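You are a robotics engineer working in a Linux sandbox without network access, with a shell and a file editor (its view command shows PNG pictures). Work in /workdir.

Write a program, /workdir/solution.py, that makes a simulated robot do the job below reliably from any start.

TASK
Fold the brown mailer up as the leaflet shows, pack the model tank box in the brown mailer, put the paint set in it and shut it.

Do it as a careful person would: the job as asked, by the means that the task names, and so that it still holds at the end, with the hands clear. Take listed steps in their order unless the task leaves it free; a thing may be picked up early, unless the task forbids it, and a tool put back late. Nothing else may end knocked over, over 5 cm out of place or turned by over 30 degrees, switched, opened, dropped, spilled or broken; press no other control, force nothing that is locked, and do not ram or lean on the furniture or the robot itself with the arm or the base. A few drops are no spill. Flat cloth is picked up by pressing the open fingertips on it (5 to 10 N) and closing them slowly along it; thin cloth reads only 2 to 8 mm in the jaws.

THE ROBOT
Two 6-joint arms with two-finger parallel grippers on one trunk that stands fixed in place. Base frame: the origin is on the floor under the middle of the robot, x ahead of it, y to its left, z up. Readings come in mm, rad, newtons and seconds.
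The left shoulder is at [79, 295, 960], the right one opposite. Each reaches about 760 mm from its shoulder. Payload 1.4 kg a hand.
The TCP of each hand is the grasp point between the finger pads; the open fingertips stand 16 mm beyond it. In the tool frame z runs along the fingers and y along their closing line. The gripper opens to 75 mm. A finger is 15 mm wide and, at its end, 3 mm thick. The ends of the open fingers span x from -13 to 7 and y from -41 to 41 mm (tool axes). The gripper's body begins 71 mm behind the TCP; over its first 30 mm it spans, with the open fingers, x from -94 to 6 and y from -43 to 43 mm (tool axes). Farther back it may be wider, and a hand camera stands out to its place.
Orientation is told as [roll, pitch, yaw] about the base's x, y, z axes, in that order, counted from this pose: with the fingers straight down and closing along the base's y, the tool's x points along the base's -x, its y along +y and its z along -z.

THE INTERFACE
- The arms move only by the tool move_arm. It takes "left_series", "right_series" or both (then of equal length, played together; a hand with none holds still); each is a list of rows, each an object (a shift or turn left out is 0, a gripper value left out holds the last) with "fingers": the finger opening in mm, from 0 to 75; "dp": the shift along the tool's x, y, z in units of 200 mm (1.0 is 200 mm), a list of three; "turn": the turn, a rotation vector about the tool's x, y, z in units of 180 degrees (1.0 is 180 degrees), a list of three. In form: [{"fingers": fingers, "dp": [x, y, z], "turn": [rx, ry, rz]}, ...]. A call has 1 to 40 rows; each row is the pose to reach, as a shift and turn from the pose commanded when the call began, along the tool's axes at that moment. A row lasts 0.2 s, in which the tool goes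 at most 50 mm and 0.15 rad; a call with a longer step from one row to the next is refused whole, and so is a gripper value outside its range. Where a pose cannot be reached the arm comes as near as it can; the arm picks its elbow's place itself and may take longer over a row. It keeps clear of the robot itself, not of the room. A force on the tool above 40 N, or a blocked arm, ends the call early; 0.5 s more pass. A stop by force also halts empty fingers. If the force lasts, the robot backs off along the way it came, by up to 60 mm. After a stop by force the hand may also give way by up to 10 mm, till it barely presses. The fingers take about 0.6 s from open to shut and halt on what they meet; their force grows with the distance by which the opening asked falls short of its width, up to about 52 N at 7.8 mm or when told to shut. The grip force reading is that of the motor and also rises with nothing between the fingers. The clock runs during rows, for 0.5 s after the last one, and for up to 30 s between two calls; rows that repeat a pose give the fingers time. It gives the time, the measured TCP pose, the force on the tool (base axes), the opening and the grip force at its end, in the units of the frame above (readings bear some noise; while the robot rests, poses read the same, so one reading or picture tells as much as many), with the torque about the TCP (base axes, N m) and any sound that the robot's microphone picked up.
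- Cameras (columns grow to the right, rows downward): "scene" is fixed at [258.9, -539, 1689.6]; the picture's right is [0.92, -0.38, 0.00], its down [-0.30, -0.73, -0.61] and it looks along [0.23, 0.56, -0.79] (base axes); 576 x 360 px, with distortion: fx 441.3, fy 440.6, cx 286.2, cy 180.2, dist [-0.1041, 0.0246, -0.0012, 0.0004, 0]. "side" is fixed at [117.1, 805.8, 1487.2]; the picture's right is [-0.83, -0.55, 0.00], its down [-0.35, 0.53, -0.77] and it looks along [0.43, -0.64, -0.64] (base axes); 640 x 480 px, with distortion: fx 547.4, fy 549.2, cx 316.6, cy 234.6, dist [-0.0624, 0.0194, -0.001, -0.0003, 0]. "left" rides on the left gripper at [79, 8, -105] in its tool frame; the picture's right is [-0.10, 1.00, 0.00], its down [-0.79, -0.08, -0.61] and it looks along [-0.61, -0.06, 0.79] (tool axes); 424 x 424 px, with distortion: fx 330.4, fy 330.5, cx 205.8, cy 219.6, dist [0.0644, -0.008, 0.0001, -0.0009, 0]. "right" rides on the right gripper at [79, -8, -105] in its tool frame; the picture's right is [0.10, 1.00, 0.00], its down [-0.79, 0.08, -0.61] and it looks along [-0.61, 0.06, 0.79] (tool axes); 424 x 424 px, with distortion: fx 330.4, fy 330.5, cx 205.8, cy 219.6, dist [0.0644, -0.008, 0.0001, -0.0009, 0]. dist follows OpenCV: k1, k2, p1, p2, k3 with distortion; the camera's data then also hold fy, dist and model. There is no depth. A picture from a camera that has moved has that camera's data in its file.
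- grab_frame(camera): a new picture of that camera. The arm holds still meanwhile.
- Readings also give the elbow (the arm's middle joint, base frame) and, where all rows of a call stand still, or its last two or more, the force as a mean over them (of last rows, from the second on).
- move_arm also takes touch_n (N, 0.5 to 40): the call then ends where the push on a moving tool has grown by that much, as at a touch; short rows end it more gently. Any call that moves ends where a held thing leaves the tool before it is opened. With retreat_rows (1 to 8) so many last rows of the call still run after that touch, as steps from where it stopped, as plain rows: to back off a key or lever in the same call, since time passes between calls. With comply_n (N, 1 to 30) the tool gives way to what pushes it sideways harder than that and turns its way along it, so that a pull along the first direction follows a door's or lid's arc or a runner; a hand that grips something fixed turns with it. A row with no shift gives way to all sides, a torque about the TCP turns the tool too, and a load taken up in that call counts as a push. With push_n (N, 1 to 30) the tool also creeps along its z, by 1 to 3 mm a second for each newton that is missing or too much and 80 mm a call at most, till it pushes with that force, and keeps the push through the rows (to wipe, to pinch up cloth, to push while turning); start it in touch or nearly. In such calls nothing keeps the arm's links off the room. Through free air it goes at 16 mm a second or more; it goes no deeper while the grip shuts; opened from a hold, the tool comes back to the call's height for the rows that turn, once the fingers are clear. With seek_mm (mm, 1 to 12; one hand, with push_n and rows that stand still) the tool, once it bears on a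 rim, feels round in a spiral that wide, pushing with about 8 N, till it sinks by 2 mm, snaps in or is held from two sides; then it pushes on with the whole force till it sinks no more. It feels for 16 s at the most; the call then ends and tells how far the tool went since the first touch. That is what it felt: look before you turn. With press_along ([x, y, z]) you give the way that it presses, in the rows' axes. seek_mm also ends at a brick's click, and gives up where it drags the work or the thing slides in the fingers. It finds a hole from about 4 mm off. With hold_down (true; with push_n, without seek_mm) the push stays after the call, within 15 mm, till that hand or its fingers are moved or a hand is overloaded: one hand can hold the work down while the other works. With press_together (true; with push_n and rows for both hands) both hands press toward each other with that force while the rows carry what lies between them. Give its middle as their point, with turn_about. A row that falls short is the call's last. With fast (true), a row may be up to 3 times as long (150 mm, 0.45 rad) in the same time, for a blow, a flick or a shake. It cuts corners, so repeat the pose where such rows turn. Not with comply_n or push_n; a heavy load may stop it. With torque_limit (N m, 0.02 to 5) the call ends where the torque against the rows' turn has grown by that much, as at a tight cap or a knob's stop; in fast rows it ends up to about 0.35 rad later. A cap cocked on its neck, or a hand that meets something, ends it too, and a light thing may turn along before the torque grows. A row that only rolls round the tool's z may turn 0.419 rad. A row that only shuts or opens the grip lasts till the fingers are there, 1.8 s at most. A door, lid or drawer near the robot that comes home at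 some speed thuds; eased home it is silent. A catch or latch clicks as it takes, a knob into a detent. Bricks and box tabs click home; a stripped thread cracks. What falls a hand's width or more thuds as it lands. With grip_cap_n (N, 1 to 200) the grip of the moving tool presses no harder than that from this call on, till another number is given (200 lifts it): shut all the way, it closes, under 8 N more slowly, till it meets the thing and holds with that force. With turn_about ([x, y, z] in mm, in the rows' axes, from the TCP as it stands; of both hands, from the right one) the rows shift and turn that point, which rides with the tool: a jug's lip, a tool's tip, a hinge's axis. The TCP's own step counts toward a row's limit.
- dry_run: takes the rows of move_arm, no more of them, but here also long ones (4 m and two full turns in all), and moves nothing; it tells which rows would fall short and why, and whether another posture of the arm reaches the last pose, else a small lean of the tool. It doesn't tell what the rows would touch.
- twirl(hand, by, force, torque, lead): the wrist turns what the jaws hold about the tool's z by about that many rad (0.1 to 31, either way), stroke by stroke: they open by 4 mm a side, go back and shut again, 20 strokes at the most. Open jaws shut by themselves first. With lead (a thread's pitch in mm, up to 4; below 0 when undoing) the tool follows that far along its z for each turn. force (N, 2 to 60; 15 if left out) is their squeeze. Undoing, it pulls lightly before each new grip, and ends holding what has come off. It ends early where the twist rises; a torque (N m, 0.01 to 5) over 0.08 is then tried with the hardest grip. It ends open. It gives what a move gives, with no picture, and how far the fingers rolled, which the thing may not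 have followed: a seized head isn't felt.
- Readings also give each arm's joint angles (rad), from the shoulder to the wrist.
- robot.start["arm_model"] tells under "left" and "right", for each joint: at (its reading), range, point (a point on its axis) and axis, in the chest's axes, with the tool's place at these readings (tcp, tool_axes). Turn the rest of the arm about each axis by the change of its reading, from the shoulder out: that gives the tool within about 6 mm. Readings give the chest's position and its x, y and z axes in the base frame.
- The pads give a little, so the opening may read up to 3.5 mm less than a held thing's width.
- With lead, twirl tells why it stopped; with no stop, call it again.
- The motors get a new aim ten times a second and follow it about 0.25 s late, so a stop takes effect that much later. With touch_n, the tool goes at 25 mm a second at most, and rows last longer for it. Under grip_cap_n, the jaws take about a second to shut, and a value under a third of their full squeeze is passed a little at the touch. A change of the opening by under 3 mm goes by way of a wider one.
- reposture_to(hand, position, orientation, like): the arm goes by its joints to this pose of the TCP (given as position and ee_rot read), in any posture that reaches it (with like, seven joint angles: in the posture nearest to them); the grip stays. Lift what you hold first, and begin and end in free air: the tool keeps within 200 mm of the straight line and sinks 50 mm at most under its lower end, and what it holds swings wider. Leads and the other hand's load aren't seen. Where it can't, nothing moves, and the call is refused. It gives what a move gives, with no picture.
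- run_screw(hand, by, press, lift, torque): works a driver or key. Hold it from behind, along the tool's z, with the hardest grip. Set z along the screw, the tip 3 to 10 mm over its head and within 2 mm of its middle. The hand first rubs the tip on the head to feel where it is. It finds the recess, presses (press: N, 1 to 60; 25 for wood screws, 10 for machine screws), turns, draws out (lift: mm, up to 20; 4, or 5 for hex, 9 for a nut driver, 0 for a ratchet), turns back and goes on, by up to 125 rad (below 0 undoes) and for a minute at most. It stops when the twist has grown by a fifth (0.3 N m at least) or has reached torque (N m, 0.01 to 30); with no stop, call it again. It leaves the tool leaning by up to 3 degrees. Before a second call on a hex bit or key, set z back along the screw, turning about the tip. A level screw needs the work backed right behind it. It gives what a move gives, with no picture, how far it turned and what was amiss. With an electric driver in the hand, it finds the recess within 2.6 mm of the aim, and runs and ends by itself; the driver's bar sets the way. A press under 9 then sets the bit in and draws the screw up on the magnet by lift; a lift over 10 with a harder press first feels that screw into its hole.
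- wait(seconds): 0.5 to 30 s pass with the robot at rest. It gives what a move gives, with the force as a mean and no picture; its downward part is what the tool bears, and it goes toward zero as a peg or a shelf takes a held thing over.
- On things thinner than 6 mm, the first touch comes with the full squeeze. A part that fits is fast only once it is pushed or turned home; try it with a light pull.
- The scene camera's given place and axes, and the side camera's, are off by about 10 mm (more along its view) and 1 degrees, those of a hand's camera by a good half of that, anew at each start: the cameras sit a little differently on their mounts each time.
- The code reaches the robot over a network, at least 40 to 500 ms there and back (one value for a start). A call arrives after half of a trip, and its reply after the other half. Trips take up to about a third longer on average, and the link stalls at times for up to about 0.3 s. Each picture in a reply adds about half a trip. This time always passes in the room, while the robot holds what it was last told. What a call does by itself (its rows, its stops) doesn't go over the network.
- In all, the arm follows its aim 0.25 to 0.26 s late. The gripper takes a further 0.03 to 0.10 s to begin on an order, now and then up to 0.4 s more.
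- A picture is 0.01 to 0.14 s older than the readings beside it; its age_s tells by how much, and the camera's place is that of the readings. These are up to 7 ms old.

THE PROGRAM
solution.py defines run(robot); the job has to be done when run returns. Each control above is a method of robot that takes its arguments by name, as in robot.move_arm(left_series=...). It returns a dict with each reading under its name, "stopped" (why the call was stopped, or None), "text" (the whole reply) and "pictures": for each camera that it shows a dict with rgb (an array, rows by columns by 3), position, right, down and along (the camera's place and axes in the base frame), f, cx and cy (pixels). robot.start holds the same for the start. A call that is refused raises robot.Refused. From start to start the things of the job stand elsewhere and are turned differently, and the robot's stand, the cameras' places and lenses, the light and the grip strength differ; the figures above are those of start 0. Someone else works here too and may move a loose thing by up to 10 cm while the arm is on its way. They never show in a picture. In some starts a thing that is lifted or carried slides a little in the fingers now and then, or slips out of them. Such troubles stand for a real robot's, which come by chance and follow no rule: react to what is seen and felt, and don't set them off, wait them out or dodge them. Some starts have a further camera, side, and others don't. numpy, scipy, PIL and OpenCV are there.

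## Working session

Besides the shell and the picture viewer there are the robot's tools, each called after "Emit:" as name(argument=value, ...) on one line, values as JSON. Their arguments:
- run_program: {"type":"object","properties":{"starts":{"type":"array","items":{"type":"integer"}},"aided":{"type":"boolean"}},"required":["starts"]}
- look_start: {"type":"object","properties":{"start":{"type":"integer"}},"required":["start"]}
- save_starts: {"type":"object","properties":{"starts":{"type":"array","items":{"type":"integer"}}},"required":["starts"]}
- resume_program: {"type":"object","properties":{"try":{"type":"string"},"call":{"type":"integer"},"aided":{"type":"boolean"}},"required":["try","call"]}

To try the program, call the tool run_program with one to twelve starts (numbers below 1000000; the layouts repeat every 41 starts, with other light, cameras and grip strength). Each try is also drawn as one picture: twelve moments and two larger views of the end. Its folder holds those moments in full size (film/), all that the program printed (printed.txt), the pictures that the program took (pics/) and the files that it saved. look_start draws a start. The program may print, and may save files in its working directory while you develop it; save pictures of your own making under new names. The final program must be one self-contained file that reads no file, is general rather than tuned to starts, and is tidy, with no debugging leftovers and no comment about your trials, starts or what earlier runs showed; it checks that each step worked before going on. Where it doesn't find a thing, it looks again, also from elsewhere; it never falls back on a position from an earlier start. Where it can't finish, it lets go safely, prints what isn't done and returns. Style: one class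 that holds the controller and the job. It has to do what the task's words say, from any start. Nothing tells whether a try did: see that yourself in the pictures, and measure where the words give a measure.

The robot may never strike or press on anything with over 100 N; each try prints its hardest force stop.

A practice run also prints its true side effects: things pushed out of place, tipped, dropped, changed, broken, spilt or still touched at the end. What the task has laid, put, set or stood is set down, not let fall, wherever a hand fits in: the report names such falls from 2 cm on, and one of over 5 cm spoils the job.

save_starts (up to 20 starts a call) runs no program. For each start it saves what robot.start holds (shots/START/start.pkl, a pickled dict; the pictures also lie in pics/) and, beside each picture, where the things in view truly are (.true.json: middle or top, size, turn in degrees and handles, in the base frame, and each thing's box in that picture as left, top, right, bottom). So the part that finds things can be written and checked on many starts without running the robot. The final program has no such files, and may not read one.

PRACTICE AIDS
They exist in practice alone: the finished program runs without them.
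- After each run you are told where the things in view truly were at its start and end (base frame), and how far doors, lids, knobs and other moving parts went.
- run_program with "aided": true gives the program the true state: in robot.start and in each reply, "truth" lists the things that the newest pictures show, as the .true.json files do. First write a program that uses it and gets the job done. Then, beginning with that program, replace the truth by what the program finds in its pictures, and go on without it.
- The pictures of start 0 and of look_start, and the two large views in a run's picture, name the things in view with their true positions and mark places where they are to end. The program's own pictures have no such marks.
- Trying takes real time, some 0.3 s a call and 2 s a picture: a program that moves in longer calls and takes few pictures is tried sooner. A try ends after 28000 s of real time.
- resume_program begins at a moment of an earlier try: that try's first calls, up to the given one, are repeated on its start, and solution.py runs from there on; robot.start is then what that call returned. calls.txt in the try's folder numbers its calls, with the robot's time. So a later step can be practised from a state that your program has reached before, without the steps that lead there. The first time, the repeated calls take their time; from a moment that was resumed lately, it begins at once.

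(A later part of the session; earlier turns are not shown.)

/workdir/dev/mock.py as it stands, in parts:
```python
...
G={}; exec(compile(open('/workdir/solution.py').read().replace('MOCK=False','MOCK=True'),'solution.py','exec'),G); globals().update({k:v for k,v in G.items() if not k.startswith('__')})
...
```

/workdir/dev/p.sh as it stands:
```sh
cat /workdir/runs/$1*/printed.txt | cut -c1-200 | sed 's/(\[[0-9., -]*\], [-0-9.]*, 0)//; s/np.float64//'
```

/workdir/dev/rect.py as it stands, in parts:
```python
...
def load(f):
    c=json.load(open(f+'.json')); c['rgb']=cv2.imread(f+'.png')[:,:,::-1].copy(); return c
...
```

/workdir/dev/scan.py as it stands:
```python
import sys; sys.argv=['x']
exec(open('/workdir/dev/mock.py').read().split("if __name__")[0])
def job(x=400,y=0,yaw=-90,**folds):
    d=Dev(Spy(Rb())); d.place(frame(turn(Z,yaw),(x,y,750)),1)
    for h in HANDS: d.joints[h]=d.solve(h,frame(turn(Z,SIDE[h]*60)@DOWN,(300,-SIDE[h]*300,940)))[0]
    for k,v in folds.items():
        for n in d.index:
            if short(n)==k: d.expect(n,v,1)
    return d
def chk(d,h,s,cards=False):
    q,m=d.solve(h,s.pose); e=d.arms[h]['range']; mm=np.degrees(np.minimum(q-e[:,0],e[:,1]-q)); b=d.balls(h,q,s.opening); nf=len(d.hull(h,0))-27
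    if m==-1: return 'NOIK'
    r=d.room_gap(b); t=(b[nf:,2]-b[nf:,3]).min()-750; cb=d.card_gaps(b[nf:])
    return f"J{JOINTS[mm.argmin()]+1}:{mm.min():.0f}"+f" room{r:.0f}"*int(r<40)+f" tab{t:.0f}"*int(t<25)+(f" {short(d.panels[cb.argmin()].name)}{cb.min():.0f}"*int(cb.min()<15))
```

Emit:
resume_program(try="034_start6", call=89, aided=true)

```text
start 6: the program ran to its end; ended at 158 s after 27 calls; force stops 0; side effects: mailer right dust is still touched; picture: runs/053_start6/film.png
truly, at the start (base frame, mm): brown mailer middle [359.0, -21.0, 751.0], turned -83.0 degrees; model tank box middle [369.0, 354.0, 760.0], turned -59.0 degrees; brown mailer inside top [363.0, -20.0, 753.0], turned -83.0 degrees; paint set middle [631.0, -86.0, 758.0], turned -169.0 degrees; brown mailer left wall top middle [342.0, 131.0, 751.0], turned to -0.0 degrees (shut 90.0, open 0.0); brown mailer right front ear middle [292.0, -137.0, 751.0], turned to -0.0 degrees (shut 90.0, open 0.0); brown mailer left inner wall middle [338.0, 164.0, 751.0], turned to -0.0 degrees (shut 90.0, open 0.0); brown mailer left outer wall middle [346.0, 97.0, 751.0], turned to 0.0 degrees (shut 90.0, open 0.0); brown mailer right outer wall middle [373.0, -139.0, 751.0], turned to 0.0 degrees (shut 90.0, open 0.0); brown mailer left front ear middle [267.0, 77.0, 751.0], turned to -0.0 degrees (shut 90.0, open 0.0); brown mailer front wall middle [278.0, -30.0, 751.0], turned to 0.0 degrees (shut 90.0, open 0.0); brown mailer right wall top middle [377.0, -173.0, 751.0], turned to -0.0 degrees (shut 90.0, open 0.0); brown mailer right inner wall middle [381.0, -206.0, 751.0], turned to -0.0 degrees (shut 90.0, open 0.0); brown mailer left back ear middle [427.0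, 95.0, 751.0], turned to 0.0 degrees (shut 90.0, open 0.0); brown mailer right back ear middle [452.0, -119.0, 751.0], turned to 0.0 degrees (shut 90.0, open 0.0); brown mailer back wall middle [441.0, -12.0, 751.0], turned to -0.0 degrees (shut 90.0, open 0.0)
truly, at the end (base frame, mm): brown mailer middle [379.0, -14.0, 752.0], turned -89.0 degrees; model tank box middle [369.0, 354.0, 760.0], turned -59.0 degrees; brown mailer inside top [383.0, -14.0, 753.0], turned -89.0 degrees; paint set middle [652.0, -91.0, 758.0], turned -169.0 degrees; brown mailer right lid wing middle [461.0, -111.0, 855.0], turned to 24.8 degrees (shut 90.0, open 0.0); brown mailer left outer wall middle [378.0, 105.0, 752.0], turned to 0.7 degrees (shut 90.0, open 0.0); brown mailer left front ear middle [298.0, 92.0, 753.0], turned to 1.3 degrees (shut 90.0, open 0.0); brown mailer front wall middle [298.0, -15.0, 752.0], turned to 1.3 degrees (shut 90.0, open 0.0); brown mailer right back ear middle [446.0, -121.0, 777.0], turned to 0.2 degrees (shut 90.0, open 0.0); brown mailer left wall top middle [378.0, 139.0, 752.0], turned to 1.0 degrees (shut 90.0, open 0.0); brown mailer left back ear middle [444.0, 94.0, 777.0], turned to -0.4 degrees (shut 90.0, open 0.0); brown mailer back wall middle [446.0, -13.0, 778.0], turned to 60.2 degrees (shut 90.0, open 0.0); brown mailer left inner wall middle [377.0, 171.0, 756.0], turned to 5.1 degrees (shut 90.0, open 0.0); brown mailer lid middle [469.0, -13.0, 854.0], turned to 20.7 degrees (shut 90.0, open 0.0); brown mailer right outer wall middle [380.0, -133.0, 752.0], turned to 0.4 degrees (shut 90.0, open 0.0); brown mailer right wall top middle [381.0, -167.0, 752.0], turned to -0.8 degrees (shut 90.0, open 0.0)
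truly, parts that move: brown mailer left wall top turns from 90 (shut) to 0 (open) degrees: -0 at the start, -0 to 1.1 on the way, 1 at the end; brown mailer right front ear turns from 90 (shut) to 0 (open) degrees: -0 at the start, -0 to -0 on the way, 0 at the end; brown mailer left inner wall turns from 90 (shut) to 0 (open) degrees: -0 at the start, -0 to 5.1 on the way, 5.1 at the end; brown mailer left outer wall turns from 90 (shut) to 0 (open) degrees: 0 at the start, 0 to 2.8 on the way, 0.7 at the end; brown mailer right outer wall turns from 90 (shut) to 0 (open) degrees: 0 at the start, 0 to 0.4 on the way, 0.4 at the end; brown mailer left front ear turns from 90 (shut) to 0 (open) degrees: -0 at the start, -0 to 2.7 on the way, 1.3 at the end; brown mailer front wall turns from 90 (shut) to 0 (open) degrees: 0 at the start, 0 to 1.3 on the way, 1.3 at the end; brown mailer right wall top turns from 90 (shut) to 0 (open) degrees: -0 at the start, -0.8 to -0 on the way, -0.8 at the end
.0, -16.0, 754.0], -85.0, 2) back=53.1 lid=8.6 lfe=1.7 lo=2.0 lt=1.0 li=5.1 rw=29.2
      right tip [107.9  95.9 114.6] miss [ 3.  -0.4 -3.8] rot [-0.8 -0.3 -0.8] F [ 1.2  5.9 -3.1] op 2.8 15.5
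[109 t151] 72 -4 sh2.1 ax1.3 ([387.0, -16.0, 756.0], -85.0, 3) back=61.5 lid=3.5 lfe=2.7 lo=2.8 lt=1.0 li=5.1 rt=-0.8 rw=26.7
      right tip [107.3  84.2 121.7] miss [ 2.4  2.4 -2.2] rot [-0.4  1.  -0.8] F [ 1.9  6.  -1.2] op 1.9 52.1
[110 t152] 85 -17 sh3.5 ax5.0 ([382.0, -16.0, 755.0], -87.0, 2) back=63.2 lid=3.5 lfe=2.1 lo=2.5 lt=1.0 li=5.1 rt=-0.8 rw=26.5
      right tip [110.5  71.1 119.3] miss [ 5.6  2.8 -7.3] rot [-0.4 -0.4 -1.4] F [2.9 7.1 1. ] op 1.9 52.2
[111 t153] 100 -32 sh4.4 ax5.0 ([378.0, -15.0, 753.0], -89.0, 1) back=65.6 lid=3.5 lfe=1.4 lo=1.5 lt=1.0 li=5.1 rt=-0.8 rw=26.5
      right tip [114.4  59.  115.9] miss [  9.5   6.6 -10.1] rot [ 0.6 -1.4 -2. ] F [3.  6.4 2. ] op 1.9 51.6
[113 t154] 115 -47 sh5.1 ax5.0 ([376.0, -14.0, 751.0], -90.0, 0) back=67.7 lid=3.5 lfe=1.4 lo=0.8 lt=1.0 li=5.1 rt=-0.8 rw=26.3
      right tip [116.6  50.5 113.4] miss [11.8 13.2 -7.7] rot [ 1.9 -1.9 -2.5] F [4.4 6.2 3.8] op 1.9 51.9
[114 t156] 130 -62 sh6.2 ax4.8 ([376.0, -14.0, 751.0], -90.0, 0) back=68.5 lid=5.8 lfe=1.4 lo=0.8 lt=1.0 li=5.1 rt=-0.8 rw=25.9
      right tip [116.8  46.8 113.1] miss [11.9 22.9  0.4] rot [ 4.8 -2.  -2.3] F [3.1 5.9 6.5] op 1.9 52.0
[115 t156] 142 -74 sh10.6 ax4.7 ([376.0, -14.0, 751.0], -90.0, 0) back=64.4 lid=13.0 lfe=1.4 lo=0.8 lt=1.0 li=5.1 rt=-0.8 rw=25.5
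      right tip [117.7  46.9 109.1] miss [12.8 31.9  5.6] rot [ 7.4 -2.2 -2.2] F [ 3.8  5.7 10.7] op 1.9 52.2
  TXT 116 stopped in row 2 (right hand): the arm was blocked; the commanded pose is now the measured one
TROUBLE a move was cut short: stopped in row 2 (right hand): the arm was blocked; the commanded pose is now the measured one
  File "solution.py", line 902, in script
    d.move(pace=10,**{A:s}); d.st(f'{b} {l} sh{sh:.1f} ax{ax:.1f}','side' if b in(115,152) else None); d.tip(A)
    ~~~~~~^^^^^^^^^^^^^^^^^
  File "solution.py", line 200, in move
    self.play({hand: track + track[-1:] * rest for hand, track in tracks.items()}, cap)
    ~~~~~~~~~^^^^^^^^^^^^^^^^^^^^^^^^^^^^^^^^^^^^^^^^^^^^^^^^^^^^^^^^^^^^^^^^^^^^^^^^^^
  File "solution.py", line 237, in play
    self.send(rows[first:first + 40], cap)
    ~~~~~~~~~^^^^^^^^^^^^^^^^^^^^^^^^^^^^^

[116 t158] at trouble ([379.0, -14.0, 752.0], -89.0, 0) front=1.3 back=60.2 lid=20.7 lfe=1.3 lt=1.0 li=5.1 rt=-0.8 rw=24.8
real s 82
```

```bash
cd /workdir; sh dev/p.sh 053 | sed 's/li=5.[45]//; s/ri=12.[23]//; s/lw=11.3//' | head -22
```

```text
resync left [ 1.7 -0.8 -0.4]
resync right [ 0.7 -0.  -0.8]
[92 t126]   lt=1.1 li=5.1 rt=-0.8 ri=12.1
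     hold left tip [ 58.9 -27.8   6.3] miss [ 0.9 -0.8 -0.5] rot [-0.1 -0.1 -0.1] F [-0.4  0.3  9.9] op 30.0 0.1
     before right tip [-10.8  60.5   3.8] miss [ 1.1  0.5 -1.2] rot [ 0.  -0.4 -0.1] F [-1.3  0.2 -0.8] op 44.6 0.1
      right tip [-8.9 31.  11.7] miss [  3.    5.  -10.3] rot [ 0.6 -0.9 -0.4] F [-0.5  2.7 -2.2] op 45.0 1.0
[101 t141]   lt=1.0 li=5.1 rw=22.8
     firm right tip [-11.8  24.3  23.9] miss [ 0.2  0.3 -0.1] rot [-0.1  0.2  0.4] F [-4.4  1.4 -0.6] op 2.2 46.9
[104 t144] f  lt=1.0 li=5.1 rw=39.2
== checkpoint g call 105
[107 t149] up ([387.0, -16.0, 754.0], -85.0, 2) back=53.1 lid=8.6 lfe=1.7 lo=2.0 lt=1.0 li=5.1 rw=29.2
      right tip [107.9  95.9 114.6] miss [ 3.  -0.4 -3.8] rot [-0.8 -0.3 -0.8] F [ 1.2  5.9 -3.1] op 2.8 15.5
[109 t151] 72 -4 sh2.1 ax1.3 ([387.0, -16.0, 756.0], -85.0, 3) back=61.5 lid=3.5 lfe=2.7 lo=2.8 lt=1.0 li=5.1 rt=-0.8 rw=26.7
      right tip [107.3  84.2 121.7] miss [ 2.4  2.4 -2.2] rot [-0.4  1.  -0.8] F [ 1.9  6.  -1.2] op 1.9 52.1
[110 t152] 85 -17 sh3.5 ax5.0 ([382.0, -16.0, 755.0], -87.0, 2) back=63.2 lid=3.5 lfe=2.1 lo=2.5 lt=1.0 li=5.1 rt=-0.8 rw=26.5
      right tip [110.5  71.1 119.3] miss [ 5.6  2.8 -7.3] rot [-0.4 -0.4 -1.4] F [2.9 7.1 1. ] op 1.9 52.2
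[111 t153] 100 -32 sh4.4 ax5.0 ([378.0, -15.0, 753.0], -89.0, 1) back=65.6 lid=3.5 lfe=1.4 lo=1.5 lt=1.0 li=5.1 rt=-0.8 rw=26.5
      right tip [114.4  59.  115.9] miss [  9.5   6.6 -10.1] rot [ 0.6 -1.4 -2. ] F [3.  6.4 2. ] op 1.9 51.6
[113 t154] 115 -47 sh5.1 ax5.0  back=67.7 lid=3.5 lfe=1.4 lo=0.8 lt=1.0 li=5.1 rt=-0.8 rw=26.3
      right tip [116.6  50.5 113.4] miss [11.8 13.2 -7.7] rot [ 1.9 -1.9 -2.5] F [4.4 6.2 3.8] op 1.9 51.9
[114 t156] 130 -62 sh6.2 ax4.8  back=68.5 lid=5.8 lfe=1.4 lo=0.8 lt=1.0 li=5.1 rt=-0.8 rw=25.9
      right tip [116.8  46.8 113.1] miss [11.9 22.9  0.4] rot [ 4.8 -2.  -2.3] F [3.1 5.9 6.5] op 1.9 52.0
```

```bash
cd /workdir
cat > /tmp/a.py <<'E'
exec(open('/workdir/dev/scan.py').read())
wing_at=G['wing_at']
for y in (-80,0,80):
  print('y',y)
  for b,phi in ((55,-12),(75,-20),(100,-35)):
    row=[]
    for pitch in (-20,-30,-40,-50,-60):
        d=job(400,y,front=86); row.append(f'{pitch}:'+chk(d,'right',wing_at(d,'right',b,0,phi,pitch)))
    print('  ',b,phi,' | '.join(row))
E
python /tmp/a.py
python - <<'E'
import json,glob,numpy as np
for n in range(41):
    T={}
    for f in glob.glob(f'/workdir/shots/{n}/pics/*.true.json'):
        j=json.load(open(f))
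        for t in (j if isinstance(j,list) else j['things']): T[t['name']]=t
    g=lambda k:(str([int(v) for v in T[k]['centre'][:2]]+[int(T[k]['yaw'])]).replace(' ','') if k in T else '-')
    print(n,g('brown mailer'),g('model tank box'),g('paint set'),g('mailer leaflet'),end=' | ' if n%2==0 else '\n')
E
```

```text
y -80
   55 -12 -20:NOIK | -30:NOIK | -40:NOIK | -50:NOIK | -60:NOIK
   75 -20 -20:NOIK | -30:NOIK | -40:NOIK | -50:NOIK | -60:NOIK
   100 -35 -20:J7:-37 | -30:J7:-25 | -40:J7:-15 | -50:J7:-6 | -60:J7:1
y 0
   55 -12 -20:NOIK | -30:NOIK | -40:NOIK | -50:NOIK | -60:NOIK
   75 -20 -20:NOIK | -30:NOIK | -40:NOIK | -50:NOIK | -60:NOIK
   100 -35 -20:J7:-25 | -30:J7:-12 | -40:J7:-1 | -50:J7:7 | -60:J7:13
y 80
   55 -12 -20:NOIK | -30:NOIK | -40:NOIK | -50:NOIK | -60:NOIK
   75 -20 -20:NOIK | -30:NOIK | -40:NOIK | -50:NOIK | -60:NOIK
   100 -35 -20:J5:-13 | -30:J7:3 | -40:J7:12 | -50:J7:18 | -60:J7:24
0 [451,-37,-124] [397,373,-110] [744,-78,180] [661,434,-89] | 1 [441,35,-84] [449,315,-140] [556,-229,-12] -
2 [356,-88,-91] [424,237,-168] [584,-287,-34] - | 3 [349,-78,-59] [423,310,-158] [614,-260,-13] -
4 [454,-48,-87] [373,231,65] [659,-290,70] [621,332,-93] | 5 [470,-118,-70] [468,260,-98] [662,-249,88] -
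6 [359,-21,-83] [369,354,-59] [631,-86,-169] - | 7 [444,130,-117] [403,473,-8] [569,-124,-10] -
8 [349,1,-99] [409,294,-100] [493,-244,148] - | 9 [456,76,-101] [555,393,-166] [767,-129,140] -
10 [328,-25,-118] [384,339,44] [599,-282,-118] - | 11 [391,108,-103] [483,381,-79] [536,-116,102] -
12 [363,-13,-88] [434,338,78] [593,-220,4] [665,378,-86] | 13 [471,-92,-74] [521,225,-25] [644,-257,29] -
14 [458,8,-67] [633,314,-71] [773,-122,55] - | 15 [352,-45,-82] [354,335,98] [644,-171,157] -
16 [387,73,-100] [291,315,15] [561,-141,175] [605,436,-91] | 17 [345,-36,-87] [398,228,156] [651,-258,27] [635,336,-87]
18 [483,-31,14] [381,296,-120] [682,-157,89] - | 19 [419,-96,-88] [452,211,92] [593,-261,10] -
20 [353,33,-95] [427,425,-105] [647,-105,141] - | 21 [466,30,14] [483,345,-40] [528,-206,119] -
22 [470,-41,-77] [453,366,20] [648,-216,38] - | 23 [367,-165,-83] [512,138,85] [607,-278,28] [683,263,-87]
24 [417,3,-70] [519,394,-165] [603,-148,140] - | 25 [330,101,-98] [378,413,142] [457,-197,173] [645,435,-90]
26 [336,17,-71] [270,345,-109] [478,-173,-99] [580,418,-97] | 27 [312,-88,-83] [442,224,-57] [496,-279,17] [631,339,-89]
28 [321,99,-81] [403,352,-113] [583,-114,66] - | 29 [502,38,67] [522,400,42] [778,-221,106] -
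30 [289,29,-111] [376,435,-77] [573,-122,-64] [625,371,-85] | 31 [452,117,-95] [474,398,135] [605,-96,8] -
32 [367,-10,-92] [440,268,-35] [568,-231,-57] - | 33 [305,57,-99] [446,275,-77] [481,-174,-151] -
34 [411,-54,-78] [521,312,136] [679,-205,-18] - | 35 [354,-37,-105] [408,240,-61] [419,-288,33] -
36 [421,-121,-85] [446,348,60] [650,-277,6] - | 37 [462,-80,-56] [450,283,-81] [669,-209,-153] -
38 [396,11,150] [373,271,12] [514,-253,-61] - | 39 [486,66,-101] [392,362,78] [750,-150,178] -
40 [379,-60,-82] [448,194,-66] [546,-227,-6] [625,312,-86] | 
```

```bash
cd /workdir && ls && wc -l src/* dev/*.py
```

```text
dev
pics
runs
shots
solution.py
src
start0
   109 src/a_head.py
   267 src/b_arm.py
    84 src/c_model.py
   150 src/d_see.py
    27 src/e_job.py
     4 src/z_tail.py
    33 dev/cal.py
    30 dev/cal2.py
   195 dev/common.py
    53 dev/common_old.py
    25 dev/e1.py
    25 dev/e10.py
    16 dev/e2.py
    14 dev/e3.py
    25 dev/e4.py
    24 dev/e5.py
    33 dev/e6.py
    31 dev/e7.py
    31 dev/e8.py
    22 dev/e9.py
    24 dev/fing.py
    45 dev/fitc.py
    65 dev/flat.py
    19 dev/geom.py
    58 dev/harness.py
    27 dev/kin.py
    98 dev/lib0.py
     8 dev/mk.py
    23 dev/mock.py
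    14 dev/mont.py
     3 dev/rd.py
    19 dev/rect.py
    34 dev/rect2.py
    37 dev/s1.py
     7 dev/s10.py
    28 dev/s11.py
    17 dev/s12.py
    16 dev/s13.py
    17 dev/s14.py
    13 dev/s15.py
     9 dev/s2.py
    22 dev/s3.py
    16 dev/s4.py
     8 dev/s5.py
    10 dev/s6.py
    15 dev/s7.py
     7 dev/s8.py
    16 dev/s9.py
    14 dev/scan.py
    17 dev/survey.py
    16 dev/top.py
     5 dev/zoom.py
  1925 total
```

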